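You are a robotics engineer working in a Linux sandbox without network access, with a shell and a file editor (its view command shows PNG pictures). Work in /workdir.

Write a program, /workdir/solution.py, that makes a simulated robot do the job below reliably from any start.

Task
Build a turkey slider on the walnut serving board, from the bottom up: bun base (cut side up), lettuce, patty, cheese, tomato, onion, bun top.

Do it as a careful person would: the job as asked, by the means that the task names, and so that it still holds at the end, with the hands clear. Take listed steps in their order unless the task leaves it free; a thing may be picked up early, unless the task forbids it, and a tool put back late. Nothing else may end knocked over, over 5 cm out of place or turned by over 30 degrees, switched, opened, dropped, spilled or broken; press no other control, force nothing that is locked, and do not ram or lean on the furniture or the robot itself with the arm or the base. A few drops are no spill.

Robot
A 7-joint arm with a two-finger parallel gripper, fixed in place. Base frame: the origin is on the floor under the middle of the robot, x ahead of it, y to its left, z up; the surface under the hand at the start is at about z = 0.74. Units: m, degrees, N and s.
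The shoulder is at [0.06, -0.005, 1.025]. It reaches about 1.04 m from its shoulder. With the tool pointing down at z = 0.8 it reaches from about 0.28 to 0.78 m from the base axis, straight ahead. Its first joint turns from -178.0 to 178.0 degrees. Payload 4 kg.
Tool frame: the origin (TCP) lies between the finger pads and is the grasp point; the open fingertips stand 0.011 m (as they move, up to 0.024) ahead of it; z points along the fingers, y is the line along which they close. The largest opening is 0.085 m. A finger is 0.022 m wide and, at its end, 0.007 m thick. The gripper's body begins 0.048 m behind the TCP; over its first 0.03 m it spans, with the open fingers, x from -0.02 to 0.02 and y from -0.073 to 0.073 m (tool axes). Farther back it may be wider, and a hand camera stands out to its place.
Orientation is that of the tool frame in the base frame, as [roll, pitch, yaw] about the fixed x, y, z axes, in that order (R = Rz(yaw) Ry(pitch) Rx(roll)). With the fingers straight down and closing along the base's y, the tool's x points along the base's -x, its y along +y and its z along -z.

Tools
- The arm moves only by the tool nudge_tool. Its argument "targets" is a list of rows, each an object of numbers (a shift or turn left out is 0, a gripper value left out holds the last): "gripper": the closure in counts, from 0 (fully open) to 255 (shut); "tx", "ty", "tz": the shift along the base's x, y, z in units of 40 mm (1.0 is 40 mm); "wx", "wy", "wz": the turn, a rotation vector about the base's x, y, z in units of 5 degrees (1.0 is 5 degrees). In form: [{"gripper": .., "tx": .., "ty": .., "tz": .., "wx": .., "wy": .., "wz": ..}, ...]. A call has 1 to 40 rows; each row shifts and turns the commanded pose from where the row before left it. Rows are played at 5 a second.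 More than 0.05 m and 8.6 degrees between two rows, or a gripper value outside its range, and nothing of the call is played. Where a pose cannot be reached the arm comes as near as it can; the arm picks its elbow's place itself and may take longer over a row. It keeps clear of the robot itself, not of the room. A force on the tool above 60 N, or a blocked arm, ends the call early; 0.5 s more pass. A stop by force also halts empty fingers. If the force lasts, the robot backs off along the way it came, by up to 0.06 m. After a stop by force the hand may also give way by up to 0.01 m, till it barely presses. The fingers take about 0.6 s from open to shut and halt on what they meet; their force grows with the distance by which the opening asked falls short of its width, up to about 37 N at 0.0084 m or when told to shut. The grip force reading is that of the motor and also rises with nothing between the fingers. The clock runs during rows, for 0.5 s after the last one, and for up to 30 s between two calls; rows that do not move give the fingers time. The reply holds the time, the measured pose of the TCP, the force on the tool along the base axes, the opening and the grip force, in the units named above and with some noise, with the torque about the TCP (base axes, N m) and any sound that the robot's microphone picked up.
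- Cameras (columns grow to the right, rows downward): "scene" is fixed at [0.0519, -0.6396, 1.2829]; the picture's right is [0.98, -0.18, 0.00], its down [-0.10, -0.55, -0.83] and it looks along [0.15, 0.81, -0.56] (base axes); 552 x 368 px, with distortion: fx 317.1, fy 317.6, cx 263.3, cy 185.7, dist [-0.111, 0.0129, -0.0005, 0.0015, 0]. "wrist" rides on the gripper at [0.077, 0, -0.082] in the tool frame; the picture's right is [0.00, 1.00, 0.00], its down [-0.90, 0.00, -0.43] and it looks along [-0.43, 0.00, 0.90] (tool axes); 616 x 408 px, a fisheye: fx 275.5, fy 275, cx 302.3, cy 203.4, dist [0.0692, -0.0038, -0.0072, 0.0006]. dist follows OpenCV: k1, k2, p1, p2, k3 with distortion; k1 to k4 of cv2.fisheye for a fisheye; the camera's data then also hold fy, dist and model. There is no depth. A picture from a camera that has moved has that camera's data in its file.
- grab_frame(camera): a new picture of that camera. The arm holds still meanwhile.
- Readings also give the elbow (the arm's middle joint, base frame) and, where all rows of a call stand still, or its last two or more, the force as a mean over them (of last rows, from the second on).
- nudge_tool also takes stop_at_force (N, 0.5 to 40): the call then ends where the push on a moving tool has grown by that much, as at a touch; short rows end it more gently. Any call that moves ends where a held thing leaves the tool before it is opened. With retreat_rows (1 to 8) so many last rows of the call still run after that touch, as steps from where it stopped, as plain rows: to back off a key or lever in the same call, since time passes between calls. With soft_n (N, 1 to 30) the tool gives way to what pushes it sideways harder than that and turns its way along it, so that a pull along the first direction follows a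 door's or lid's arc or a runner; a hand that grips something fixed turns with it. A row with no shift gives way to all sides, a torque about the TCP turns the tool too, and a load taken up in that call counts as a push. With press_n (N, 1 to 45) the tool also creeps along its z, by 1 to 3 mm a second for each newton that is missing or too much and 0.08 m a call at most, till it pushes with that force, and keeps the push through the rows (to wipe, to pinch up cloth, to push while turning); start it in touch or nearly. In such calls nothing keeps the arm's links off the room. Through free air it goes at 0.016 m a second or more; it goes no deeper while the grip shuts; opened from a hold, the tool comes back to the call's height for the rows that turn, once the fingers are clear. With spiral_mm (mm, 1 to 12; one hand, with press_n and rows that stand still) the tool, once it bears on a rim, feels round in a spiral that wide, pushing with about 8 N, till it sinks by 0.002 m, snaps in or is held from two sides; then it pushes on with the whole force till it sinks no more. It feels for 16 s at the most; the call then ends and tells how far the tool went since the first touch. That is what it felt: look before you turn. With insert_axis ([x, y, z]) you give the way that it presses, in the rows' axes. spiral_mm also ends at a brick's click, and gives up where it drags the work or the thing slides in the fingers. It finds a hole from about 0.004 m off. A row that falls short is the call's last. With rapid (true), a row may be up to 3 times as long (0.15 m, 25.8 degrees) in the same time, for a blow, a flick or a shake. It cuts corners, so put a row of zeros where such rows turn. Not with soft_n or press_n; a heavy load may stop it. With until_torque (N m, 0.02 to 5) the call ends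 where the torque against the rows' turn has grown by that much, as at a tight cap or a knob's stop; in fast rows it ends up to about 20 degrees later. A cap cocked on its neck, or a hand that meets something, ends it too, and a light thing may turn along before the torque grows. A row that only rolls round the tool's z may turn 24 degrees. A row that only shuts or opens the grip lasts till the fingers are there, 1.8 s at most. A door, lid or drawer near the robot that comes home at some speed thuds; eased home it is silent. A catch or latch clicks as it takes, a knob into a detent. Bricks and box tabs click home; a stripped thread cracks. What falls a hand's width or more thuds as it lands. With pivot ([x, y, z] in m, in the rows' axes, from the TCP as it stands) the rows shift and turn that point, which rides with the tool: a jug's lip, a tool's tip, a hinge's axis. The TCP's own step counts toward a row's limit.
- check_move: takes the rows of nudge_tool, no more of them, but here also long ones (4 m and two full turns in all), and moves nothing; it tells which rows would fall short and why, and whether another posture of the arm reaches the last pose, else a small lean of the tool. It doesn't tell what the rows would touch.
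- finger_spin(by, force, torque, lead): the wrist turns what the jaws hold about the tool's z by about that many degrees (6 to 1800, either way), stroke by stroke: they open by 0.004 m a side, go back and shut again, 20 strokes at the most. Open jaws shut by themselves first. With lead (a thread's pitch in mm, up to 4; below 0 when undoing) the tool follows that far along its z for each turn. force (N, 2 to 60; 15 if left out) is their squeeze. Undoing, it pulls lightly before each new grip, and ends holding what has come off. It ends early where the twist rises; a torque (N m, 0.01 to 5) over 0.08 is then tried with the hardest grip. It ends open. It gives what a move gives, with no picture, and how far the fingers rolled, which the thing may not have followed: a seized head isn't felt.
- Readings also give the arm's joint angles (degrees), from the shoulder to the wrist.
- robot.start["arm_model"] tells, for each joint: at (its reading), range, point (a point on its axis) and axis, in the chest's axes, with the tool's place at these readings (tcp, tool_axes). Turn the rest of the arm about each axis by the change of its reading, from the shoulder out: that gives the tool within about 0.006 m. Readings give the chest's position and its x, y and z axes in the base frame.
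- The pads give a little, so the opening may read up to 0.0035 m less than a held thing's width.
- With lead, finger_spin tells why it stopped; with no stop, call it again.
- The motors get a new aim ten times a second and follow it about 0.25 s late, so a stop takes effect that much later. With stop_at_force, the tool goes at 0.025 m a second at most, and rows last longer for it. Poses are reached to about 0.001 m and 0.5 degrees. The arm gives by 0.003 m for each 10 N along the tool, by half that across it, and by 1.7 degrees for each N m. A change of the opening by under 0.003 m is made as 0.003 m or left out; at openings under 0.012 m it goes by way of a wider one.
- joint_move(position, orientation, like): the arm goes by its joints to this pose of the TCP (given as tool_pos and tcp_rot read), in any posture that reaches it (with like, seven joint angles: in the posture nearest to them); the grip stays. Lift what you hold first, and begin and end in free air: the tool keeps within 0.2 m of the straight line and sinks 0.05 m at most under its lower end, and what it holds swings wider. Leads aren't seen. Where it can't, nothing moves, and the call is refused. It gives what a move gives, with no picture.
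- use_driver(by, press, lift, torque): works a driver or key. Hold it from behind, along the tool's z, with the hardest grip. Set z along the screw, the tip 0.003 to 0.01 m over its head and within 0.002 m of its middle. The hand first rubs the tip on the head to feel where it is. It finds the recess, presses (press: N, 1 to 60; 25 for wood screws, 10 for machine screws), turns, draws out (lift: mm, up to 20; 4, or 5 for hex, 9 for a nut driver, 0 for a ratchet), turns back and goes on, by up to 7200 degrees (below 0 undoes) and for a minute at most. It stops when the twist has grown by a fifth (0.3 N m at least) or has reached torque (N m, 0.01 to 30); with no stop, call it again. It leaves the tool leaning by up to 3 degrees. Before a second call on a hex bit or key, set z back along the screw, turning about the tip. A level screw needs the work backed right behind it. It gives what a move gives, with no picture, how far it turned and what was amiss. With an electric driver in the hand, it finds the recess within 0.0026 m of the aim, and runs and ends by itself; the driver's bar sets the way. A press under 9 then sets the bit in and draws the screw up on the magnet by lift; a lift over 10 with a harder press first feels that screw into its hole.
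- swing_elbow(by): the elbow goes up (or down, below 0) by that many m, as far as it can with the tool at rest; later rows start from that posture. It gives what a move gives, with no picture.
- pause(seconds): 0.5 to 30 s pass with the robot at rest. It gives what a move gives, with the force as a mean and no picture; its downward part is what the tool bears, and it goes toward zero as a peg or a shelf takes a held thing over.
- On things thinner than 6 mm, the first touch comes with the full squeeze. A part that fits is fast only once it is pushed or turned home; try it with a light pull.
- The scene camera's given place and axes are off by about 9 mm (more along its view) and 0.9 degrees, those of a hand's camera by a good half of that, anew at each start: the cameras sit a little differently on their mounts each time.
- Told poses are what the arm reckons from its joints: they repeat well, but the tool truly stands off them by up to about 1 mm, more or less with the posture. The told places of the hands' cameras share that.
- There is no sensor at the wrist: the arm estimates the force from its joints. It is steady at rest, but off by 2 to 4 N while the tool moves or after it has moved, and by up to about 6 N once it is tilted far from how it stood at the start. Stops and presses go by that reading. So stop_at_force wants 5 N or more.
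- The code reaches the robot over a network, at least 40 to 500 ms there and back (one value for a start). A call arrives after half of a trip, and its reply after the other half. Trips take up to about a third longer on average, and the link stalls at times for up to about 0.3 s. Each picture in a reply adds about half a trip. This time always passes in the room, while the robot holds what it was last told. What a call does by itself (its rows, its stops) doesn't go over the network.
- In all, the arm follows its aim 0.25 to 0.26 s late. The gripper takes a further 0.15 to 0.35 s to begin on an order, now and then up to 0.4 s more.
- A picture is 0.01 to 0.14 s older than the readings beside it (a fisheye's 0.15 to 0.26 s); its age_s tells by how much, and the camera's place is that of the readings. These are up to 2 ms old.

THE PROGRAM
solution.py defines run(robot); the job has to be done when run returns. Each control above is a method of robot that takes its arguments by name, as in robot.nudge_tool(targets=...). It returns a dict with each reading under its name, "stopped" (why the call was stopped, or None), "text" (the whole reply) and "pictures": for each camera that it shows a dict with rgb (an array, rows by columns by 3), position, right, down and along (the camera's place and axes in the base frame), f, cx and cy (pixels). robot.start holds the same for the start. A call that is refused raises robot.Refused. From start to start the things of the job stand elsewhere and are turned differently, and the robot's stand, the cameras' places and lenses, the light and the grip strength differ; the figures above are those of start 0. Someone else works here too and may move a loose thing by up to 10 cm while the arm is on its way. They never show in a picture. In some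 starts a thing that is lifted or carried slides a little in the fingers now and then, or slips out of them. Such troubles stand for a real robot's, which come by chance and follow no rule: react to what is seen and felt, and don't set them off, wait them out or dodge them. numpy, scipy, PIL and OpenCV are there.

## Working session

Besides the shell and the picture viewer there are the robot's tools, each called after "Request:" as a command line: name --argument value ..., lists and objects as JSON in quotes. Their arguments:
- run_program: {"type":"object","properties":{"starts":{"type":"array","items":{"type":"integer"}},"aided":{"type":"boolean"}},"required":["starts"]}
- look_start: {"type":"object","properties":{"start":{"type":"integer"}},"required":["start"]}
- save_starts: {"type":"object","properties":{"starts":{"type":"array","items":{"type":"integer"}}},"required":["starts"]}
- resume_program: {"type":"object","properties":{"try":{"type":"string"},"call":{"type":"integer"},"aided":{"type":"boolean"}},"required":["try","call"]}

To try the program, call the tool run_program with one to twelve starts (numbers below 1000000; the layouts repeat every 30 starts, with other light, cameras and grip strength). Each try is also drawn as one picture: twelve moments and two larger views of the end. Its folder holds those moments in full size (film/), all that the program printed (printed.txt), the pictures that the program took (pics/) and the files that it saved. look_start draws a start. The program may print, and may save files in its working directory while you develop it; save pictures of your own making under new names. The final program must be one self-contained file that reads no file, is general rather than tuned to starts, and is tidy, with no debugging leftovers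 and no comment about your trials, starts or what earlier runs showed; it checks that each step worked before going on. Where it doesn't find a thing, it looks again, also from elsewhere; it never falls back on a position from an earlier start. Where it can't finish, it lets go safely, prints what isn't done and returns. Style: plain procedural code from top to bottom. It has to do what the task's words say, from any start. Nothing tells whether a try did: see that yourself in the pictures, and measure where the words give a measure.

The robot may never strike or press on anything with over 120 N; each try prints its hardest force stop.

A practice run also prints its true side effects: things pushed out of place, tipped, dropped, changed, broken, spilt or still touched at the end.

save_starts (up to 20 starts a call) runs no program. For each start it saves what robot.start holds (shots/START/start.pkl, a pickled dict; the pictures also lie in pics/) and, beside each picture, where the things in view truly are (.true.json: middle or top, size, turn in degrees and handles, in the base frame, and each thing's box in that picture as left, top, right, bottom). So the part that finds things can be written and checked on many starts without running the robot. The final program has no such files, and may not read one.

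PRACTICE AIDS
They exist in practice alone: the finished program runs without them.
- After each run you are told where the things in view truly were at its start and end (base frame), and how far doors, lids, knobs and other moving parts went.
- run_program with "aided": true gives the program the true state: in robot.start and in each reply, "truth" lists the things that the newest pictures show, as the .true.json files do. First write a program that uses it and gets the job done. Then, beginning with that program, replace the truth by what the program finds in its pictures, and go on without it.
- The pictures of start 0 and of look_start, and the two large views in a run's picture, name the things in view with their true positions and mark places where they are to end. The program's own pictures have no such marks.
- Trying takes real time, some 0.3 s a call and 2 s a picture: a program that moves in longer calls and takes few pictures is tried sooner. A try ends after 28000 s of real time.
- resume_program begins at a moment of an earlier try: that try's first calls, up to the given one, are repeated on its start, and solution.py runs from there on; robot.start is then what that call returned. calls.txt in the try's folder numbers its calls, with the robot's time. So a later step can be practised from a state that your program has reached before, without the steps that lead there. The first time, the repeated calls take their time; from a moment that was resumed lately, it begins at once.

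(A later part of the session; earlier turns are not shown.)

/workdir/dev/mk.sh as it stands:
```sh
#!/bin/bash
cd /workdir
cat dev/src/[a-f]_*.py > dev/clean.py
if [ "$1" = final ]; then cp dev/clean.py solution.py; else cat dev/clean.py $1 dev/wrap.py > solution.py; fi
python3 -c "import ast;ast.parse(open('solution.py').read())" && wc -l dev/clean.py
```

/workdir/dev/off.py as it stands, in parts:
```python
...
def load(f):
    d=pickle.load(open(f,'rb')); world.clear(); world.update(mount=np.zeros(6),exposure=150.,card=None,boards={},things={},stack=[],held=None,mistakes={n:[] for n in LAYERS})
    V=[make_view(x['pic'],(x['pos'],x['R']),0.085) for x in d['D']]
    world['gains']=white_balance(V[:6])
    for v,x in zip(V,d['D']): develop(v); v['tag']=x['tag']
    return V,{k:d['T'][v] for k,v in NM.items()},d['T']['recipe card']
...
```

```bash
cd /workdir && ls runs | sed 's/_start.*//' | sort | uniq -c | tr '\n' ' '; echo; for r in 005 006 007 008 009 010 011 012 013 014 015 016; do timeout 20 python3 dev/sheetstat.py $r 2>/dev/null | grep "^lettuce" | cut -c9-105; done | sort | head -110; head -qn1 runs/01[0-6]_start*/log.txt | sort | uniq -c | cut -c1-260 | head -30
```

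```text
      1 002       1 004       1 005       1 006       1 007       4 008       1 009       6 010       4 011       3 012      12 013       3 014       6 015      12 016      12 017       8 018      12 019      12 020      12 021      12 022       4 023       1 024       1 025       8 026 
h 0 o 0 mid0 15/0   p0  w2.8 F 6.4 held 0.63 off [-1  0  6] -> d 1.0 ridge 10 open 0.97 share 1.1
h 0 o 0 mid0 15/10  p0  w2.7 F16.1 held 0.42 off [-2  0  3] -> d 1.4 ridge 16 open 0.82 share 1.0
h 0 o 0 mid0 15/12  p0  w3.0 F 5.6 held 0.42 off [-1  0  0] -> d 7.3 ridge 15 open 0.85 share 1.0
h 0 o 0 mid0 15/16  p15 w2.7 F 5.6 held 0.45 off [-1  0  3] -> d 1.0 ridge 18 open 0.8 share 1.02
h 0 o 0 mid0 15/25  p0  w2.4 F16.4 held 0.61 off [-1 -1  8] -> d 0.0 ridge 10 open 0.98 share 1.1
h 0 o 0 mid0 15/4   p15 w3.2 F 6.3 held 0.44 off [-1 -1  3] -> d 5.4 ridge 16 open 0.81 share 1.0
h 2 o13 mid0 16/6   p0  w2.7 F 4.8 held 0.58 off [ 0 -1  7] -> d 1.4 ridge 10 open 0.98 share 1.1
h 2 o13 mid1 16/0   p0  w2.8 F 6.3 held 0.61 off [ 0 -1  7] -> d 0.0 ridge 10 open 0.98 share 1.1
h 2 o13 mid1 16/2   p0  w2.7 F 7.3 held 0.46 off [0 0 1] -> d 0.0 ridge 15 open 0.84 share 1.03
h 9 o30 mid0 16/8   p0  w3.3 F 2.9 held 0.46 off [0 0 0] -> d 1.4 ridge 15 open 0.84 share 1.06
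h 9 o30 mid1 16/16  p18 w2.7 F 7.3 held 0.49 off [0 2 2] -> d 3.2 ridge 16 open 0.9 share 1.12
h 9 o30 mid1 16/4   p0  w3.2 F 5.4 held 0.51 off [ 3  0 -1] -> d 5.8 ridge 16 open 0.85 share 1.0
h 9 o30 mid1 16/4   p15 w3.2 F 7.7 held 0.51 off [1 0 4] -> d13.0 ridge 18 open 0.85 share 1.12
h16 o30 mid0 16/10  p0  w2.7 F17.6 held 0.48 off [0 0 2] -> d 3.0 ridge 15 open 0.84 share 1.06
h16 o30 mid0 16/12  p0  w3.0 F 4.6 held 0.52 off [-1  0  1] -> d 2.2 ridge 16 open 0.92 share 1.1
h16 o30 mid0 16/7   p3  w2.9 F 9.3 held 0.47 off [0 0 2] -> d 0.0 ridge 14 open 0.85 share 1.04
h16 o30 mid1 16/1   p0  w2.9 F 4.6 held 0.66 off [1 1 6] -> d 1.0 ridge 12 open 0.97 share 1.16
h16 o30 mid1 16/3   p0  w2.9 F 4.8 held 0.57 off [-1 -2  2] -> d 5.0 ridge 13 open 0.91 share 1.1
      9 > survey
      1 TUNE {'lettuce': {'h': 0.002, 'open': 0.013, 'mid': []}, 'cheese': {'h': 0.016, 'open': 0.03, 'mid': [{'gripper': 216}, {'gripper': 216}, {'tz': 0.05}]}}
      1 TUNE {'lettuce': {'h': 0.002, 'open': 0.013, 'mid': [{'gripper': 216}, {'gripper': 216}, {'tz': 0.05}]}, 'cheese': {'h': 0.009, 'open': 0.03, 'mid': [{'gripper': 216}, {'gripper': 216}, {'tz': 0.05}]}}
      1 TUNE {'lettuce': {'h': 0.002, 'open': 0.013, 'mid': [{'gripper': 216}, {'gripper': 216}, {'tz': 0.05}]}, 'cheese': {'h': 0.016, 'open': 0.03, 'mid': [{'gripper': 216}, {'gripper': 216}, {'tz': 0.05}]}}
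      1 TUNE {'lettuce': {'h': 0.009, 'open': 0.03, 'mid': []}, 'cheese': {'h': 0.016, 'open': 0.03, 'mid': []}}
      1 TUNE {'lettuce': {'h': 0.009, 'open': 0.03, 'mid': [{'gripper': 216}, {'gripper': 216}, {'tz': 0.05}]}, 'cheese': {'h': 0.009, 'open': 0.03, 'mid': []}}
      1 TUNE {'lettuce': {'h': 0.009, 'open': 0.03, 'mid': [{'gripper': 216}, {'gripper': 216}, {'tz': 0.05}]}, 'cheese': {'h': 0.009, 'open': 0.03, 'mid': [{'gripper': 216}, {'gripper': 216}, {'tz': 0.05}]}}
      1 TUNE {'lettuce': {'h': 0.016, 'open': 0.03, 'mid': []}, 'cheese': {'h': 0.002, 'open': 0.013, 'mid': [{'gripper': 216}, {'gripper': 216}, {'tz': 0.05}]}}
      2 TUNE {'lettuce': {'h': 0.016, 'open': 0.03, 'mid': []}, 'cheese': {'h': 0.009, 'open': 0.03, 'mid': [{'gripper': 216}, {'gripper': 216}, {'tz': 0.05}]}}
      1 TUNE {'lettuce': {'h': 0.016, 'open': 0.03, 'mid': []}, 'cheese': {'h': 0.016, 'open': 0.03, 'mid': []}}
      1 TUNE {'lettuce': {'h': 0.016, 'open': 0.03, 'mid': [{'gripper': 216}, {'gripper': 216}, {'tz': 0.05}]}, 'cheese': {'h': 0.002, 'open': 0.013, 'mid': [{'gripper': 216}, {'gripper': 216}, {'tz': 0.05}]}}
      1 TUNE {'lettuce': {'h': 0.016, 'open': 0.03, 'mid': [{'gripper': 216}, {'gripper': 216}, {'tz': 0.05}]}, 'cheese': {'h': 0.009, 'open': 0.03, 'mid': []}}
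      1 start t 0.0 [0.3382, -0.3114, 1.0116] [180.0, 0.1, 180.0] F [0.0, 0.0, 0.0] w 0.0851 ff 0.0 
      1 start t 0.0 [0.4167, 0.1956, 1.0491] [-180.0, 0.0, 179.9] F [0.0, 0.0, 0.0] w 0.0852 ff 0.1 
      1 start t 0.0 [0.4293, -0.164, 1.0697] [-180.0, 0.0, 179.9] F [0.0, 0.0, 0.0] w 0.0851 ff 0.1 
      1 start t 0.0 [0.4352, -0.1486, 1.0617] [-180.0, 0.1, 179.9] F [0.0, 0.0, 0.0] w 0.0851 ff 0.2 
      3 start t 0.0 [0.4386, 0.3213, 0.984] [180.0, 0.0, -179.9] F [0.0, 0.0, 0.0] w 0.0853 ff 0.1 
      2 start t 0.0 [0.4693, -0.0893, 1.0196] [-180.0, 0.0, -180.0] F [0.0, 0.0, 0.0] w 0.0852 ff 0.0 
      2 start t 0.0 [0.4707, 0.0713, 1.0674] [-179.8, 0.0, 179.9] F [0.0, 0.0, 0.0] w 0.0851 ff 0.0 
      1 start t 0.0 [0.5077, 0.1858, 0.9795] [-180.0, 0.0, 180.0] F [0.0, 0.0, 0.0] w 0.0851 ff 0.0 
      1 start t 0.0 [0.5354, 0.0924, 1.0057] [-180.0, 0.0, 179.9] F [0.0, 0.0, 0.0] w 0.0852 ff 0.0 
```

```bash
cd /workdir && cat > dev/t32.py <<'EOF'
import re,glob,json,numpy as np,os
rows=[]
for d in sorted(sum([glob.glob('runs/%s_start*'%r) for r in ('015','016','017','019','023','026')],[])):
    s=int(d.split('start')[1]); L=open(d+'/log.txt').read()
    t=json.load(open(glob.glob('shots/%d/pics/*scene*.true.json'%(s%30))[0])); t=t if isinstance(t,list) else t.get('things',t)
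    le=[x for x in t if 'lettuce' in x['name']][0]; c=np.array([v for k,v in le.items() if 'corner' in k][0])
    a=c[0]-c[1]; long=np.degrees(np.arctan2(a[1],a[0]))
    y,p=map(float,re.search(r'plan_grasp lettuce -> \((\S+) (\S+)\)',L).groups())
    m=re.search(r'still_held -> (\w+) \{name:lettuce.*top \S+ (\S+) TRUEOFF (\[.*\])',L)
    seg=L[L.index('plan_grasp lettuce'):m.start()]; F=[eval(x)[2] for x in re.findall(r' F (\[.*?\])',seg)]
    off=re.search(r'feel_offset -> (\S+)',seg).group(1)
    rows.append((round((y-long+45)%180-45),d[5:],p,m.group(1),m.group(2),F[-2:],off,[round(v,2) for v in le['centre'][:2]]))
for r in sorted(rows): print(*r)
EOF
python3 dev/t32.py
```

```text
Traceback (most recent call last):
  File "/workdir/dev/t32.py", line 8, in <module>
    y,p=map(float,re.search(r'plan_grasp lettuce -> \((\S+) (\S+)\)',L).groups())
                  ^^^^^^^^^^^^^^^^^^^^^^^^^^^^^^^^^^^^^^^^^^^^^^^^^^^^^^^^^^^^
AttributeError: 'NoneType' object has no attribute 'groups'
```

```bash
cd /workdir && sed -i "s/^    t=json.load/    if 'still_held' not in L or not re.search(r'plan_grasp lettuce -> \\\\(',L): continue\n    t=json.load/" dev/t32.py && python3 dev/t32.py
```

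```text
0 026_start35 0.0 True 0.63 [-0.4, 0.6] -9.128e-05 [0.5, 0.28]
1 015_start0 0.0 True 0.61 [0.2, -0.4] -0.0001913 [0.58, 0.35]
2 015_start25 0.0 True 0.58 [-0.5, -2.0] -0.0001913 [0.54, 0.36]
4 017_start49 0.0 True 0.63 [-0.7, -0.3] -0.0003913 [0.51, 0.26]
7 016_start6 0.0 True 0.58 [1.4, 0.9] -0.0006913 [0.51, 0.33]
7 019_start36 0.0 True 0.61 [0.3, -0.2] 0.0004087 [0.51, 0.33]
7 019_start55 0.0 True 0.63 [-1.3, -0.4] -0.0003913 [0.54, 0.36]
10 016_start0 0.0 True 0.56 [-0.2, -1.1] 0.0001087 [0.58, 0.35]
84 019_start54 0.0 True 0.65 [-0.2, 1.5] 8.715e-06 [0.47, 0.35]
84 019_start57 0.0 True 0.69 [-2.1, -2.0] -0.0005913 [0.53, 0.32]
84 026_start57 0.0 True 0.73 [-0.9, -1.0] -0.0005913 [0.53, 0.32]
89 026_start212 0.0 True 0.55 [-0.7, -1.2] -0.0002913 [0.57, 0.4]
90 017_start51 0.0 True 0.47 [-0.3, -0.1] 0.0004087 [0.59, 0.41]
90 017_start52 0.0 True 0.45 [-0.4, -0.2] -9.128e-05 [0.53, 0.44]
90 017_start53 0.0 True 0.71 [0.2, 1.8] -0.0006913 [0.51, 0.33]
90 019_start35 0.0 True 0.47 [-0.2, 0.9] -0.0004913 [0.5, 0.28]
90 019_start37 3.0 True 0.5 [-0.8, -0.7] -0.0002344 [0.59, 0.47]
90 019_start53 0.0 True 0.69 [2.2, 0.2] -0.0005913 [0.51, 0.33]
90 019_start58 0.0 True 0.71 [-2.3, 0.2] 0.0004087 [0.5, 0.38]
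90 026_start37 3.0 True 0.47 [0.3, -0.6] -0.0003344 [0.59, 0.47]
91 015_start10 0.0 True 0.45 [1.2, 0.7] 0.0001087 [0.55, 0.38]
91 015_start16 15.0 True 0.48 [-1.3, 1.4] -0.0002276 [0.61, 0.56]
91 016_start1 0.0 True 0.66 [0.0, -2.5] -0.0001913 [0.48, 0.4]
91 016_start10 0.0 True 0.45 [-0.8, 0.3] 0.0001087 [0.55, 0.38]
91 016_start12 0.0 True 0.58 [1.3, -0.2] 0.0009087 [0.6, 0.26]
91 016_start2 0.0 True 0.47 [-2.3, -2.1] -9.128e-05 [0.57, 0.4]
91 016_start7 3.0 True 0.45 [-0.3, 0.0] -0.0002344 [0.59, 0.47]
91 016_start8 0.0 True 0.47 [-3.1, -1.9] -0.0001913 [0.62, 0.29]
91 017_start39 0.0 True 0.55 [1.1, -1.3] -9.128e-05 [0.55, 0.36]
91 017_start45 6.0 True 0.69 [0.5, -0.8] -0.0002108 [0.61, 0.48]
91 019_start56 0.0 True 0.47 [-0.5, -0.6] 0.0006087 [0.6, 0.32]
91 023_start220 0.0 True 0.46 [-0.8, -1.1] -0.0003913 [0.55, 0.38]
91 026_start220 0.0 True 0.45 [-1.5, -1.2] -0.0002913 [0.55, 0.38]
91 026_start46 15.0 True 0.46 [0.2, -1.2] -0.0003276 [0.61, 0.56]
92 015_start12 0.0 True 0.45 [0.2, 1.0] 0.0007087 [0.6, 0.26]
92 016_start3 0.0 True 0.61 [-1.3, 0.1] -0.0004913 [0.52, 0.33]
92 017_start41 0.0 True 0.71 [-0.1, 1.0] 8.715e-06 [0.55, 0.25]
92 017_start43 0.0 True 0.44 [-1.9, -2.3] -0.0001913 [0.53, 0.43]
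92 017_start50 0.0 True 0.66 [0.3, 0.3] -0.0005913 [0.46, 0.43]
92 023_start1001 0.0 True 0.63 [-1.6, -1.9] -0.0006913 [0.55, 0.25]
93 015_start4 15.0 True 0.44 [-1.2, -2.2] -0.0003276 [0.59, 0.56]
93 016_start16 18.0 True 0.52 [0.4, -0.1] -0.000226 [0.61, 0.56]
93 016_start4 15.0 True 0.51 [-0.4, -0.9] -0.0004276 [0.59, 0.56]
93 017_start47 0.0 True 0.66 [-1.4, -0.1] 8.715e-06 [0.5, 0.32]
93 019_start34 15.0 True 0.53 [0.3, 1.4] -0.0007276 [0.59, 0.56]
93 019_start59 0.0 True 0.47 [-0.6, 0.5] -0.0008913 [0.54, 0.48]
93 026_start225 6.0 True 0.44 [-0.5, -0.4] -0.0004108 [0.61, 0.48]
93 026_start34 15.0 True 0.6 [-0.2, 1.2] -0.0005276 [0.59, 0.56]
94 017_start48 0.0 True 0.72 [-0.1, 0.6] -0.0002913 [0.48, 0.35]
94 019_start46 18.0 True 0.55 [-0.4, 0.0] -0.000426 [0.61, 0.56]
94 023_start225 6.0 True 0.62 [-1.0, -0.3] -0.0004108 [0.61, 0.48]
94 023_start237 0.0 True 0.65 [0.3, -0.3] -0.0001913 [0.53, 0.32]
101 017_start44 0.0 True 0.71 [-0.8, -0.2] 0.0002087 [0.51, 0.52]
```

```bash
cd /workdir && cat > dev/x4.py <<'EOF'


_lip, _op = lies_in_place, openings
def lies_in_place(name):
    ok = _lip(name)
    if ok and name == "patty":
        raise RuntimeError("experiment over")
    return ok
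def openings(name):
    o = _op(name)
    return (0.022, *o[1:]) if name == "lettuce" else o
EOF
dev/mk.sh dev/x4.py
cat > dev/t33.py <<'EOF'
import re,glob,sys,pickle,numpy as np
for d in sorted(sum([glob.glob('runs/%s_start*'%r) for r in sys.argv[1:]],[])):
    L=open(d+'/log.txt').read().split('\n'); out=[]; after=False; last=''; tb=None; prev=False
    for l in L:
        if ' nudge ' in l: last=l
        m=re.search(r'measure bun base -> True.*TRUE (\[.*?\])',l)
        if m: tb=np.array(eval(m.group(1)))
        m=re.search(r'still_held -> (\w+) \{name:lettuce pitch:(\S+).*top \S+ (\S+) TRUEOFF (\[.*\])',l)
        if m and (not prev or m.group(1)=='False'): out.append('%s p%s w%s open %s'%('held' if m.group(1)=='True' else 'LOST',m.group(2),re.search(r' w (\S+)',last).group(1),m.group(3)))
        if m: prev=m.group(1)=='True'
        if '< set_down' in l: after=True; prev=False
        m=re.search(r'measure (\S+) -> True .*TRUE (\[.*?\]) top (\S+) ?(\S*)',l)
        if m and after:
            c=np.array(eval(m.group(2))); after=False
            if m.group(1)=='lettuce': out.append('laid d%.0f ridge %.0f open %s'%(np.hypot(*(c-tb)[:2])*1e3,(float(m.group(3))-0.773)*1e3,m.group(4)))
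            if m.group(1)=='patty': out.append('patty d%.0f'%(np.hypot(*(c-tb)[:2])*1e3))
    T=pickle.load(open(d+'/calls.pkl','rb'))['T']; le=T['lettuce leaf']
    print(d[5:].replace('_start','/'),' | '.join(out),'|| end d%.0f open %s'%(np.hypot(*(np.array(le['centre'])-T['bun base']['centre'])[:2])*1e3,le.get('lies_open')))
EOF
python3 dev/t33.py 026
```

```text
1165 dev/clean.py
026/212 laid d340 ridge -22 open 1.0 | held p0 w0.0033 open 0.55 | laid d1 ridge 16 open 0.85 | held p0 w0.0027 open 0.51 | laid d2 ridge 16 open 0.82 | patty d8 | patty d1 || end d3 open 0.82
026/220 laid d315 ridge -22 open 1.0 | held p0 w0.0029 open 0.45 | laid d1 ridge 15 open 0.85 | held p0 w0.0032 open 0.47 | laid d3 ridge 15 open 0.84 | patty d5 || end d5 open 1.0
026/225 laid d330 ridge -22 open 1.0 | held p6 w0.0032 open 0.44 | laid d0 ridge 15 open 0.86 | held p0 w0.0032 open 0.47 | laid d1 ridge 15 open 0.81 | patty d5 || end d6 open 1.0
026/34 laid d340 ridge -22 open 1.0 | held p15 w0.0039 open 0.6 | laid d10 ridge 23 open 0.74 | held p0 w0.0031 open 0.44 | laid d6 ridge 24 open 0.79 | held p0 w0.0027 open 0.47 | laid d3 ridge 24 open 0.71 | patty d2 || end d9 open 0.91
026/35 laid d277 ridge -22 open 1.0 | held p0 w0.0024 open 0.63 | laid d1 ridge 10 open 1.0 | held p0 w0.0028 open 0.67 | laid d1 ridge 10 open 0.97 | patty d2 || end d1 open 1.0
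026/37 laid d359 ridge -22 open 1.0 | held p3 w0.0028 open 0.47 | laid d1 ridge 15 open 0.83 | held p0 w0.0028 open 0.51 | laid d1 ridge 15 open 0.87 | patty d2 || end d2 open 1.0
026/46 laid d324 ridge -22 open 1.0 | held p15 w0.003 open 0.46 | laid d1 ridge 15 open 0.86 | held p0 w0.0027 open 0.49 | laid d1 ridge 16 open 0.81 | patty d6 | patty d4 || end d2 open 0.84
026/57 laid d354 ridge -22 open 1.0 | held p0 w0.0028 open 0.73 | laid d1 ridge 13 open 0.97 | held p0 w0.0028 open 0.7 | laid d1 ridge 12 open 0.95 | patty d3 || end d5 open 1.0
```

Request:
run_program --starts '[34,46,220,225,212,57,53,48]' --aided true

```text
start 34: the program ran to its end; ended at 535 s after 247 calls; force stops 0; side effects: none; picture: runs/027_start34/film.png
truly, at the start (base frame, m): bun base middle [0.374, 0.338, 0.749]; lettuce leaf middle [0.589, 0.563, 0.75], its own corners [[0.565, 0.593, 0.751], [0.562, 0.538, 0.751], [0.612, 0.534, 0.751], [0.617, 0.59, 0.751]], 100% lying open; fried turkey patty middle [0.725, 0.06, 0.747]; cheese slice middle [0.453, -0.04, 0.75], its own corners [[0.425, -0.013, 0.75], [0.427, -0.067, 0.75], [0.481, -0.066, 0.75], [0.48, -0.012, 0.75]], 100% lying open; tomato slice middle [0.604, 0.459, 0.753]; red onion slice middle [0.699, 0.178, 0.744]; bun top middle [0.585, -0.129, 0.759]; walnut serving board middle [0.515, 0.231, 0.748], turned 179.0 degrees
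truly, at the end (base frame, m): bun base middle [0.515, 0.232, 0.765]; lettuce leaf middle [0.589, 0.563, 0.75], its own corners [[0.565, 0.593, 0.751], [0.563, 0.537, 0.751], [0.612, 0.534, 0.751], [0.617, 0.59, 0.751]], 100% lying open; fried turkey patty middle [0.725, 0.06, 0.747]; cheese slice middle [0.453, -0.04, 0.75], its own corners [[0.425, -0.013, 0.75], [0.427, -0.067, 0.75], [0.481, -0.066, 0.75], [0.48, -0.012, 0.75]], 100% lying open; tomato slice middle [0.604, 0.459, 0.754]; red onion slice middle [0.699, 0.178, 0.744]; bun top middle [0.585, -0.129, 0.759]; walnut serving board middle [0.515, 0.231, 0.748], turned 179.0 degrees; prep board middle [0.64, 0.519, 0.744], turned -84.0 degrees; recipe card middle [0.907, 0.312, 0.873], turned -91.0 degrees
Not done (too many attempts have failed). Missing from the slider: lettuce, patty, cheese, tomato, onion, bun top.

start 46: the program ran to its end; ended at 299 s after 133 calls; force stops 0; side effects: none; picture: runs/027_start46/film.png
truly, at the start (base frame, m): bun base middle [0.466, 0.428, 0.749]; lettuce leaf middle [0.615, 0.559, 0.75], its own corners [[0.599, 0.594, 0.751], [0.583, 0.54, 0.751], [0.63, 0.525, 0.751], [0.648, 0.577, 0.751]], 100% lying open; fried turkey patty middle [0.462, 0.303, 0.747]; cheese slice middle [0.521, -0.055, 0.75], its own corners [[0.493, -0.029, 0.75], [0.495, -0.083, 0.75], [0.549, -0.082, 0.75], [0.548, -0.027, 0.75]], 100% lying open; tomato slice middle [0.643, 0.411, 0.753]; red onion slice middle [0.488, 0.022, 0.753]; bun top middle [0.779, 0.029, 0.752]; walnut serving board middle [0.613, 0.236, 0.748], turned 101.0 degrees; prep board middle [0.576, -0.011, 0.744], turned -97.0 degrees
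truly, at the end (base frame, m): bun base middle [0.612, 0.235, 0.765]; lettuce leaf middle [0.612, 0.235, 0.774], its own corners [[0.629, 0.27, 0.774], [0.578, 0.247, 0.776], [0.597, 0.202, 0.775], [0.648, 0.222, 0.776]], 100% lying open; fried turkey patty middle [0.613, 0.235, 0.782]; cheese slice middle [0.521, -0.055, 0.75], its own corners [[0.493, -0.029, 0.75], [0.495, -0.083, 0.75], [0.549, -0.082, 0.75], [0.548, -0.027, 0.75]], 100% lying open; tomato slice middle [0.643, 0.411, 0.753]; red onion slice middle [0.488, 0.022, 0.753]; bun top middle [0.779, 0.029, 0.752]; walnut serving board middle [0.613, 0.236, 0.748], turned 101.0 degrees; prep board middle [0.652, 0.503, 0.744], turned -98.0 degrees; recipe card middle [0.885, 0.302, 0.873], turned -89.0 degrees; prep board middle [0.576, -0.011, 0.744], turned -97.0 degrees
Not done (experiment over). Missing from the slider: patty, cheese, tomato, onion, bun top.

start 220: the program ran to its end; ended at 183 s after 93 calls; force stops 0; side effects: none; picture: runs/027_start220/film.png
truly, at the start (base frame, m): bun base middle [0.387, 0.222, 0.749]; lettuce leaf middle [0.547, 0.376, 0.75], its own corners [[0.532, 0.411, 0.751], [0.514, 0.358, 0.751], [0.562, 0.342, 0.751], [0.581, 0.394, 0.751]], 100% lying open; fried turkey patty middle [0.363, -0.174, 0.747]; cheese slice middle [0.501, -0.248, 0.75], its own corners [[0.472, -0.223, 0.75], [0.476, -0.277, 0.75], [0.53, -0.273, 0.75], [0.526, -0.218, 0.75]], 100% lying open; tomato slice middle [0.658, 0.216, 0.753]; red onion slice middle [0.741, -0.31, 0.744]; bun top middle [0.689, 0.071, 0.752]; walnut serving board middle [0.505, 0.063, 0.748], turned -39.0 degrees; prep board middle [0.553, -0.201, 0.744], turned -93.0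 degrees; prep board middle [0.584, 0.319, 0.744], turned -99.0 degrees
truly, at the end (base frame, m): bun base middle [0.504, 0.063, 0.765]; lettuce leaf middle [0.504, 0.063, 0.774], its own corners [[0.528, 0.093, 0.775], [0.473, 0.082, 0.776], [0.482, 0.033, 0.775], [0.536, 0.042, 0.776]], 100% lying open; fried turkey patty middle [0.505, 0.062, 0.782]; cheese slice middle [0.501, -0.248, 0.75], its own corners [[0.472, -0.223, 0.75], [0.476, -0.277, 0.75], [0.53, -0.273, 0.75], [0.526, -0.218, 0.75]], 100% lying open; tomato slice middle [0.658, 0.216, 0.753]; red onion slice middle [0.741, -0.31, 0.744]; bun top middle [0.689, 0.071, 0.752]; walnut serving board middle [0.505, 0.063, 0.748], turned -39.0 degrees; prep board middle [0.553, -0.201, 0.744], turned -93.0 degrees; prep board middle [0.584, 0.319, 0.744], turned -99.0 degrees
Not done (experiment over). Missing from the slider: patty, cheese, tomato, onion, bun top.

start 225: the program ran to its end; ended at 439 s after 219 calls; force stops 0; side effects: none; picture: runs/027_start225/film.png
truly, at the start (base frame, m): bun base middle [0.729, 0.08, 0.749]; lettuce leaf middle [0.614, 0.485, 0.75], its own corners [[0.6, 0.521, 0.751], [0.581, 0.468, 0.751], [0.628, 0.45, 0.751], [0.649, 0.502, 0.751]], 100% lying open; fried turkey patty middle [0.507, -0.063, 0.756]; cheese slice middle [0.522, -0.184, 0.75], its own corners [[0.487, -0.17, 0.75], [0.508, -0.219, 0.75], [0.558, -0.198, 0.75], [0.536, -0.148, 0.75]], 100% lying open; tomato slice middle [0.723, 0.179, 0.745]; red onion slice middle [0.669, 0.31, 0.753]; bun top middle [0.766, -0.093, 0.752]; walnut serving board middle [0.531, 0.166, 0.748], turned -130.0 degrees; prep board middle [0.557, -0.122, 0.744], turned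 -74.0 degrees
truly, at the end (base frame, m): bun base middle [0.53, 0.166, 0.765]; lettuce leaf middle [0.534, 0.168, 0.774], its own corners [[0.553, 0.201, 0.776], [0.5, 0.183, 0.775], [0.516, 0.136, 0.775], [0.569, 0.154, 0.778]], 100% lying open; fried turkey patty middle [0.529, 0.167, 0.782]; cheese slice middle [0.522, -0.184, 0.75], its own corners [[0.487, -0.17, 0.75], [0.509, -0.219, 0.75], [0.558, -0.198, 0.75], [0.536, -0.148, 0.75]], 100% lying open; tomato slice middle [0.723, 0.179, 0.745]; red onion slice middle [0.669, 0.31, 0.753]; bun top middle [0.766, -0.093, 0.752]; walnut serving board middle [0.531, 0.166, 0.748], turned -130.0 degrees; prep board middle [0.557, -0.122, 0.744], turned -74.0 degrees; recipe card middle [0.89, 0.179, 0.873], turned -86.0 degrees
Not done (experiment over). Missing from the slider: patty, cheese, tomato, onion, bun top.

start 212: the program ran to its end; ended at 180 s after 93 calls; force stops 0; side effects: none; picture: runs/027_start212/film.png
truly, at the start (base frame, m): bun base middle [0.499, 0.308, 0.758]; lettuce leaf middle [0.566, 0.396, 0.75], its own corners [[0.56, 0.434, 0.751], [0.53, 0.387, 0.751], [0.572, 0.36, 0.751], [0.603, 0.406, 0.751]], 100% lying open; fried turkey patty middle [0.52, 0.126, 0.747]; cheese slice middle [0.534, -0.26, 0.75], its own corners [[0.496, -0.252, 0.75], [0.526, -0.297, 0.75], [0.571, -0.268, 0.75], [0.542, -0.222, 0.75]], 100% lying open; tomato slice middle [0.689, 0.348, 0.753]; red onion slice middle [0.642, -0.2, 0.753]; bun top middle [0.463, -0.13, 0.761]; walnut serving board middle [0.661, 0.069, 0.748], turned 100.0 degrees; prep board middle [0.587, 0.333, 0.744], turned -113.0 degrees
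truly, at the end (base frame, m): bun base middle [0.66, 0.07, 0.765]; lettuce leaf middle [0.659, 0.07, 0.774], its own corners [[0.684, 0.099, 0.775], [0.629, 0.091, 0.776], [0.635, 0.042, 0.774], [0.69, 0.048, 0.778]], 100% lying open; fried turkey patty middle [0.658, 0.071, 0.782]; cheese slice middle [0.534, -0.26, 0.75], its own corners [[0.496, -0.252, 0.75], [0.526, -0.297, 0.75], [0.571, -0.268, 0.75], [0.542, -0.222, 0.75]], 100% lying open; tomato slice middle [0.689, 0.348, 0.753]; red onion slice middle [0.642, -0.2, 0.753]; bun top middle [0.463, -0.13, 0.761]; walnut serving board middle [0.661, 0.069, 0.748], turned 100.0 degrees; prep board middle [0.558, -0.194, 0.744], turned -65.0 degrees; recipe card middle [0.862, -0.001, 0.873], turned -85.0 degrees; prep board middle [0.587, 0.333, 0.744], turned -113.0 degrees
Not done (experiment over). Missing from the slider: patty, cheese, tomato, onion, bun top.

start 57: the program ran to its end; ended at 488 s after 225 calls; force stops 0; side effects: none; picture: runs/027_start57/film.png
truly, at the start (base frame, m): bun base middle [0.59, 0.195, 0.758]; lettuce leaf middle [0.527, 0.321, 0.75], its own corners [[0.497, 0.345, 0.751], [0.506, 0.29, 0.751], [0.555, 0.297, 0.751], [0.549, 0.353, 0.751]], 100% lying open; fried turkey patty middle [0.705, 0.051, 0.747]; cheese slice middle [0.498, -0.36, 0.75], its own corners [[0.461, -0.354, 0.75], [0.493, -0.397, 0.75], [0.536, -0.365, 0.75], [0.504, -0.321, 0.75]], 100% lying open; tomato slice middle [0.667, 0.27, 0.753]; red onion slice middle [0.653, -0.059, 0.744]; bun top middle [0.655, -0.295, 0.757]; walnut serving board middle [0.466, -0.028, 0.748], turned -158.0 degrees; prep board middle [0.518, -0.292, 0.744], turned -61.0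 degrees
truly, at the end (base frame, m): bun base middle [0.466, -0.028, 0.765]; lettuce leaf middle [0.465, -0.028, 0.774], its own corners [[0.443, 0.003, 0.775], [0.437, -0.052, 0.777], [0.486, -0.059, 0.775], [0.494, -0.004, 0.777]], 100% lying open; fried turkey patty middle [0.466, -0.028, 0.782]; cheese slice middle [0.498, -0.36, 0.75], its own corners [[0.461, -0.354, 0.75], [0.493, -0.397, 0.75], [0.536, -0.365, 0.75], [0.504, -0.321, 0.75]], 100% lying open; tomato slice middle [0.668, 0.27, 0.753]; red onion slice middle [0.653, -0.059, 0.744]; bun top middle [0.655, -0.295, 0.757]; walnut serving board middle [0.466, -0.028, 0.748], turned -158.0 degrees; prep board middle [0.518, -0.292, 0.744], turned -61.0 degrees
Not done (experiment over). Missing from the slider: patty, cheese, tomato, onion, bun top.

start 53: the program ran to its end; ended at 200 s after 93 calls; force stops 0; side effects: none; picture: runs/027_start53/film.png
truly, at the start (base frame, m): bun base middle [0.599, 0.213, 0.758]; lettuce leaf middle [0.514, 0.332, 0.75], its own corners [[0.487, 0.359, 0.751], [0.489, 0.304, 0.751], [0.539, 0.305, 0.751], [0.539, 0.361, 0.751]], 100% lying open; fried turkey patty middle [0.694, -0.054, 0.747]; cheese slice middle [0.536, -0.275, 0.75], its own corners [[0.511, -0.246, 0.75], [0.508, -0.3, 0.75], [0.562, -0.304, 0.75], [0.566, -0.25, 0.75]], 100% lying open; tomato slice middle [0.567, 0.489, 0.745]; red onion slice middle [0.614, -0.175, 0.753]; bun top middle [0.66, -0.323, 0.761]; walnut serving board middle [0.557, 0.035, 0.748], turned -106.0 degrees; prep board middle [0.596, -0.237, 0.744], turned -102.0 degrees
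truly, at the end (base frame, m): bun base middle [0.555, 0.036, 0.765]; lettuce leaf middle [0.557, 0.035, 0.774], its own corners [[0.529, 0.061, 0.774], [0.534, 0.006, 0.774], [0.584, 0.009, 0.774], [0.58, 0.064, 0.778]], 100% lying open; fried turkey patty middle [0.555, 0.036, 0.782]; cheese slice middle [0.536, -0.275, 0.75], its own corners [[0.511, -0.246, 0.75], [0.508, -0.3, 0.75], [0.562, -0.304, 0.75], [0.566, -0.25, 0.75]], 100% lying open; tomato slice middle [0.567, 0.489, 0.745]; red onion slice middle [0.614, -0.175, 0.753]; bun top middle [0.66, -0.323, 0.761]; walnut serving board middle [0.557, 0.035, 0.748], turned -106.0 degrees; prep board middle [0.568, 0.292, 0.744], turned -78.0 degrees; recipe card middle [0.864, -0.065, 0.873], turned -85.0 degrees; prep board middle [0.596, -0.237, 0.744], turned -102.0 degrees
Not done (experiment over). Missing from the slider: patty, cheese, tomato, onion, bun top.

start 48: the program ran to its end; ended at 218 s after 95 calls; force stops 0; side effects: none; picture: runs/027_start48/film.png
truly, at the start (base frame, m): bun base middle [0.656, 0.37, 0.755]; lettuce leaf middle [0.485, 0.347, 0.75], its own corners [[0.451, 0.364, 0.751], [0.472, 0.313, 0.751], [0.518, 0.331, 0.751], [0.499, 0.383, 0.751]], 100% lying open; fried turkey patty middle [0.538, -0.12, 0.756]; cheese slice middle [0.495, -0.297, 0.75], its own corners [[0.457, -0.295, 0.75], [0.493, -0.335, 0.75], [0.533, -0.299, 0.75], [0.497, -0.258, 0.75]], 100% lying open; tomato slice middle [0.549, 0.174, 0.75]; red onion slice middle [0.74, -0.225, 0.744]; bun top middle [0.717, -0.063, 0.752]; walnut serving board middle [0.546, 0.045, 0.748], turned -168.0 degrees; prep board middle [0.508, -0.228, 0.744], turned -56.0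 degrees
truly, at the end (base frame, m): bun base middle [0.543, 0.046, 0.765]; lettuce leaf middle [0.544, 0.047, 0.774], its own corners [[0.516, 0.073, 0.775], [0.522, 0.017, 0.773], [0.572, 0.022, 0.774], [0.568, 0.077, 0.776]], 100% lying open; fried turkey patty middle [0.542, 0.047, 0.782]; cheese slice middle [0.495, -0.297, 0.75], its own corners [[0.457, -0.295, 0.75], [0.493, -0.335, 0.75], [0.533, -0.299, 0.75], [0.497, -0.258, 0.75]], 100% lying open; tomato slice middle [0.549, 0.174, 0.75]; red onion slice middle [0.74, -0.225, 0.744]; bun top middle [0.717, -0.063, 0.752]; walnut serving board middle [0.546, 0.045, 0.748], turned -168.0 degrees; prep board middle [0.549, 0.327, 0.744], turned -59.0 degrees; prep board middle [0.508, -0.228, 0.744], turned -56.0 degrees; recipe card middle [0.895, 0.044, 0.873], turned -93.0 degrees
Not done (experiment over). Missing from the slider: patty, cheese, tomato, onion, bun top.
```

```bash
cd /workdir; python3 dev/t33.py 027
```

```text
027/212 laid d339 ridge -22 open 1.0 | held p0 w0.0027 open 0.64 | laid d1 ridge 10 open 1.0 | patty d2 || end d1 open 1.0
027/220 laid d316 ridge -22 open 1.0 | held p0 w0.0029 open 0.63 | laid d0 ridge 10 open 0.99 | patty d1 || end d0 open 1.0
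027/225 laid d330 ridge -22 open 1.0 | held p6 w0.0029 open 0.65 | laid d1 ridge 11 open 1.0 | patty d55 | laid d10 ridge 14 open 1.0 | LOST p0 w0.002 open 1.0 | LOST p0 w0.002 open 1.0 | held p0 w0.0016 open 0.79 | laid d4 ridge 15 open 0.96 | patty d2 || end d4 open 1.0
027/34 laid d339 ridge -22 open 1.0 || end d339 open 1.0
027/46 laid d324 ridge -22 open 1.0 | held p15 w0.0019 open 0.63 | laid d1 ridge 11 open 0.96 | patty d1 || end d0 open 1.0
027/48 laid d307 ridge -22 open 1.0 | held p0 w0.0027 open 0.56 | laid d1 ridge 10 open 0.98 | patty d1 || end d1 open 1.0
027/53 laid d298 ridge -22 open 1.0 | held p0 w0.0029 open 0.56 | laid d2 ridge 10 open 0.96 | patty d0 || end d2 open 1.0
027/57 laid d354 ridge -22 open 1.0 | held p0 w0.0028 open 0.63 | laid d1 ridge 10 open 1.0 | patty d0 || end d1 open 1.0
```

```bash
cd /workdir && cp dev/final_020.py solution.py && for s in 34 57; do echo "== $s"; awk '/> examine lettuce/{c++} c>=1 && c<=2' runs/027_start$s/log.txt | grep -v "PIC" | sed -e 's/normal:\[[^]]*\]//; s/centre://g; s/^ *//; s/, /,/g' | cut -c1-170 | head -44; done
```

```text
== 34
> examine lettuce
#47 nudge t100 [0.6253,0.4417,0.8134] [-157.5,-9.2,42.8] F [0.4,-1.3,0.9] w 0.085 0.2 e1.18 
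#49 nudge t103 [0.4649,0.5908,0.8151] [157.7,-9.2,51.1] F [-0.5,-0.8,0.9] w 0.085 0.1 e1.18 
= spot lettuce -> ([0.59,0.564,0.7498] 0.8592) 
= fit_sheet lettuce -> ([0.5894,0.5635,0.7507] 90) 
= measure lettuce -> True {[0.5894,0.5635,0.7498]  yaw:90} TRUE [0.589,0.563,0.75] top 0.751 1.0
< examine lettuce -> (view view) 
= lies_in_place lettuce -> False 
= plan_grasp lettuce -> (90 15) 
> pick lettuce
> feel_offset
#51 nudge t109 [0.5803,0.5025,0.8148] [-179.9,-15.1,89.9] F [-0.8,1.7,1.7] w 0.0289 0.1 e1.22 
#52 nudge t110 [0.5797,0.5031,0.7791] [-179.9,-15.1,89.9] F [-1.1,-0.2,1.9] w 0.0285 0.0 e1.20 
#53 nudge t114 [0.5803,0.5033,0.7743] [-179.9,-15.1,89.9] F [-1.0,-0.6,1.0] w 0.0289 0.0 e1.20 STOP stopped in row 15: the force on the tool changed by as much as was ask
#54 nudge t116 [0.5799,0.5034,0.8148] [179.8,-14.7,90.0] F [-0.6,1.0,1.2] w 0.0289 0.0 e1.22 
< feel_offset -> -0.0005276 
#55 nudge t118 [0.5888,0.5372,0.8481] [-179.8,-15.1,90.4] F [-2.4,1.2,1.2] w 0.0215 0.1 e1.19 
= spot lettuce -> ([0.5894,0.5655,0.7498] 0.8813) 
= is_there lettuce -> True 
= spot lettuce -> ([0.5894,0.5655,0.7498] 0.8813) 
= fit_sheet lettuce -> None 
= measure lettuce -> False {[0.5894,0.5635,0.7498]  yaw:90} TRUE [0.589,0.563,0.75] top 0.751 1.0
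< pick lettuce -> False 
> examine lettuce
#57 nudge t122 [0.6274,0.4428,0.8145] [-157.8,-9.1,42.8] F [-1.6,0.4,0.7] w 0.085 0.0 e1.18 
#59 nudge t126 [0.4658,0.5923,0.8147] [157.7,-9.3,50.9] F [1.3,-0.7,0.6] w 0.085 0.1 e1.18 
= spot lettuce -> ([0.5894,0.5635,0.7498] 0.8596) 
= fit_sheet lettuce -> ([0.5894,0.5636,0.7506] -0) 
= measure lettuce -> True {[0.5894,0.5636,0.7498]  yaw:-0} TRUE [0.589,0.563,0.75] top 0.751 1.0
< examine lettuce -> (view view) 
= lies_in_place lettuce -> False 
= plan_grasp lettuce -> (90 15) 
> pick lettuce
> feel_offset
#61 nudge t131 [0.5793,0.5034,0.815] [179.9,-15.1,90.3] F [-0.7,-1.1,0.7] w 0.0289 0.1 e1.22 
#62 nudge t133 [0.5801,0.503,0.7789] [179.9,-15.0,89.8] F [-0.9,-0.9,0.8] w 0.0289 0.0 e1.20 
#63 nudge t136 [0.5805,0.5029,0.7743] [180.0,-15.0,89.8] F [-1.0,-1.0,2.8] w 0.0289 0.5 e1.20 STOP stopped in row 13: the force on the tool changed by as much as was aske
#64 nudge t138 [0.5802,0.5029,0.8147] [179.9,-15.1,89.8] F [-1.5,1.0,2.0] w 0.0289 0.0 e1.22 
< feel_offset -> -0.0005276 
#65 nudge t140 [0.5886,0.5377,0.8484] [-179.8,-14.8,90.2] F [-0.4,-0.3,0.3] w 0.0215 0.1 e1.19 
= spot lettuce -> ([0.5894,0.5656,0.7498] 0.8777) 
= is_there lettuce -> True 
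= spot lettuce -> ([0.5894,0.5656,0.7498] 0.8777) 
= fit_sheet lettuce -> None 
== 57
> examine lettuce
#47 nudge t110 [0.5546,0.2033,0.8232] [-158.0,0.3,35.0] F [-2.4,-0.8,-0.3] w 0.0852 0.0 e1.29 
#49 nudge t114 [0.4251,0.3884,0.8236] [158.2,0.0,35.1] F [1.5,-0.3,-0.9] w 0.0852 0.1 e1.30 
= spot lettuce -> ([0.526,0.322,0.7498] 0.8541) 
= fit_sheet lettuce -> ([0.5254,0.3214,0.7496] 10.01) 
= measure lettuce -> True {[0.5254,0.3214,0.7498]  yaw:10.01} TRUE [0.527,0.321,0.75] top 0.751 1.0
< examine lettuce -> (view view) 
= lies_in_place lettuce -> False 
= plan_grasp lettuce -> (10.01 0) 
> pick lettuce
> feel_offset
#51 nudge t118 [0.58,0.3219,0.8123] [179.9,0.0,10.2] F [-1.8,0.7,0.6] w 0.0296 0.1 e1.28 
#52 nudge t120 [0.5793,0.321,0.7769] [179.8,0.0,10.2] F [0.7,1.6,2.5] w 0.0296 0.0 e1.26 
#53 nudge t123 [0.5803,0.3215,0.7722] [179.9,0.0,10.2] F [1.5,1.4,2.4] w 0.0296 0.1 e1.26 STOP stopped in row 13: the force on the tool changed by as much as was asked; t
#54 nudge t125 [0.5799,0.3219,0.8131] [179.9,0.0,9.7] F [-0.5,0.1,0.1] w 0.0296 0.1 e1.28 
< feel_offset -> -0.0005913 
#55 nudge t127 [0.5252,0.3206,0.8493] [179.9,-0.2,10.2] F [1.9,1.1,-0.2] w 0.0224 0.0 e1.32 
= spot lettuce -> ([0.5274,0.3214,0.7498] 0.8778) 
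= is_there lettuce -> True 
= spot lettuce -> ([0.5274,0.3214,0.7498] 0.8778) 
= fit_sheet lettuce -> None 
= measure lettuce -> False {[0.5254,0.3214,0.7498]  yaw:10.01} TRUE [0.527,0.321,0.75] top 0.751 1.0
< pick lettuce -> False 
> examine lettuce
#57 nudge t131 [0.5544,0.2031,0.8227] [-157.8,-0.1,34.9] F [-0.6,2.4,0.1] w 0.0852 0.1 e1.29 
#59 nudge t135 [0.4245,0.3893,0.823] [158.0,0.3,34.8] F [1.5,-0.1,0.5] w 0.0852 0.1 e1.30 
= spot lettuce -> ([0.5254,0.3214,0.7498] 0.868) 
= fit_sheet lettuce -> ([0.5256,0.3213,0.75] 8.746) 
= measure lettuce -> True {[0.5256,0.3213,0.7498]  yaw:8.746} TRUE [0.527,0.321,0.75] top 0.751 1.0
< examine lettuce -> (view view) 
= lies_in_place lettuce -> False 
= plan_grasp lettuce -> (8.746 0) 
> pick lettuce
> feel_offset
#61 nudge t139 [0.5803,0.3211,0.813] [-179.9,-0.3,8.7] F [0.2,-0.2,-0.7] w 0.0288 0.1 e1.28 
#62 nudge t141 [0.5807,0.3214,0.7771] [180.0,-0.1,8.8] F [0.0,1.1,1.6] w 0.0288 0.0 e1.26 
#63 nudge t144 [0.5813,0.3219,0.7725] [179.8,0.2,8.8] F [1.8,1.2,2.1] w 0.0288 0.0 e1.26 STOP stopped in row 13: the force on the tool changed by as much as was asked; th
#64 nudge t146 [0.5803,0.3208,0.8131] [-179.9,-0.3,8.8] F [1.4,0.6,-2.4] w 0.0288 0.1 e1.28 
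< feel_offset -> -0.0002913 
#65 nudge t148 [0.5253,0.3213,0.8492] [179.8,0.0,8.8] F [0.5,-0.2,0.1] w 0.022 0.0 e1.32 
= spot lettuce -> ([0.5256,0.3213,0.7498] 0.8836) 
= is_there lettuce -> True 
= spot lettuce -> ([0.5256,0.3213,0.7498] 0.8836) 
= fit_sheet lettuce -> None 
```

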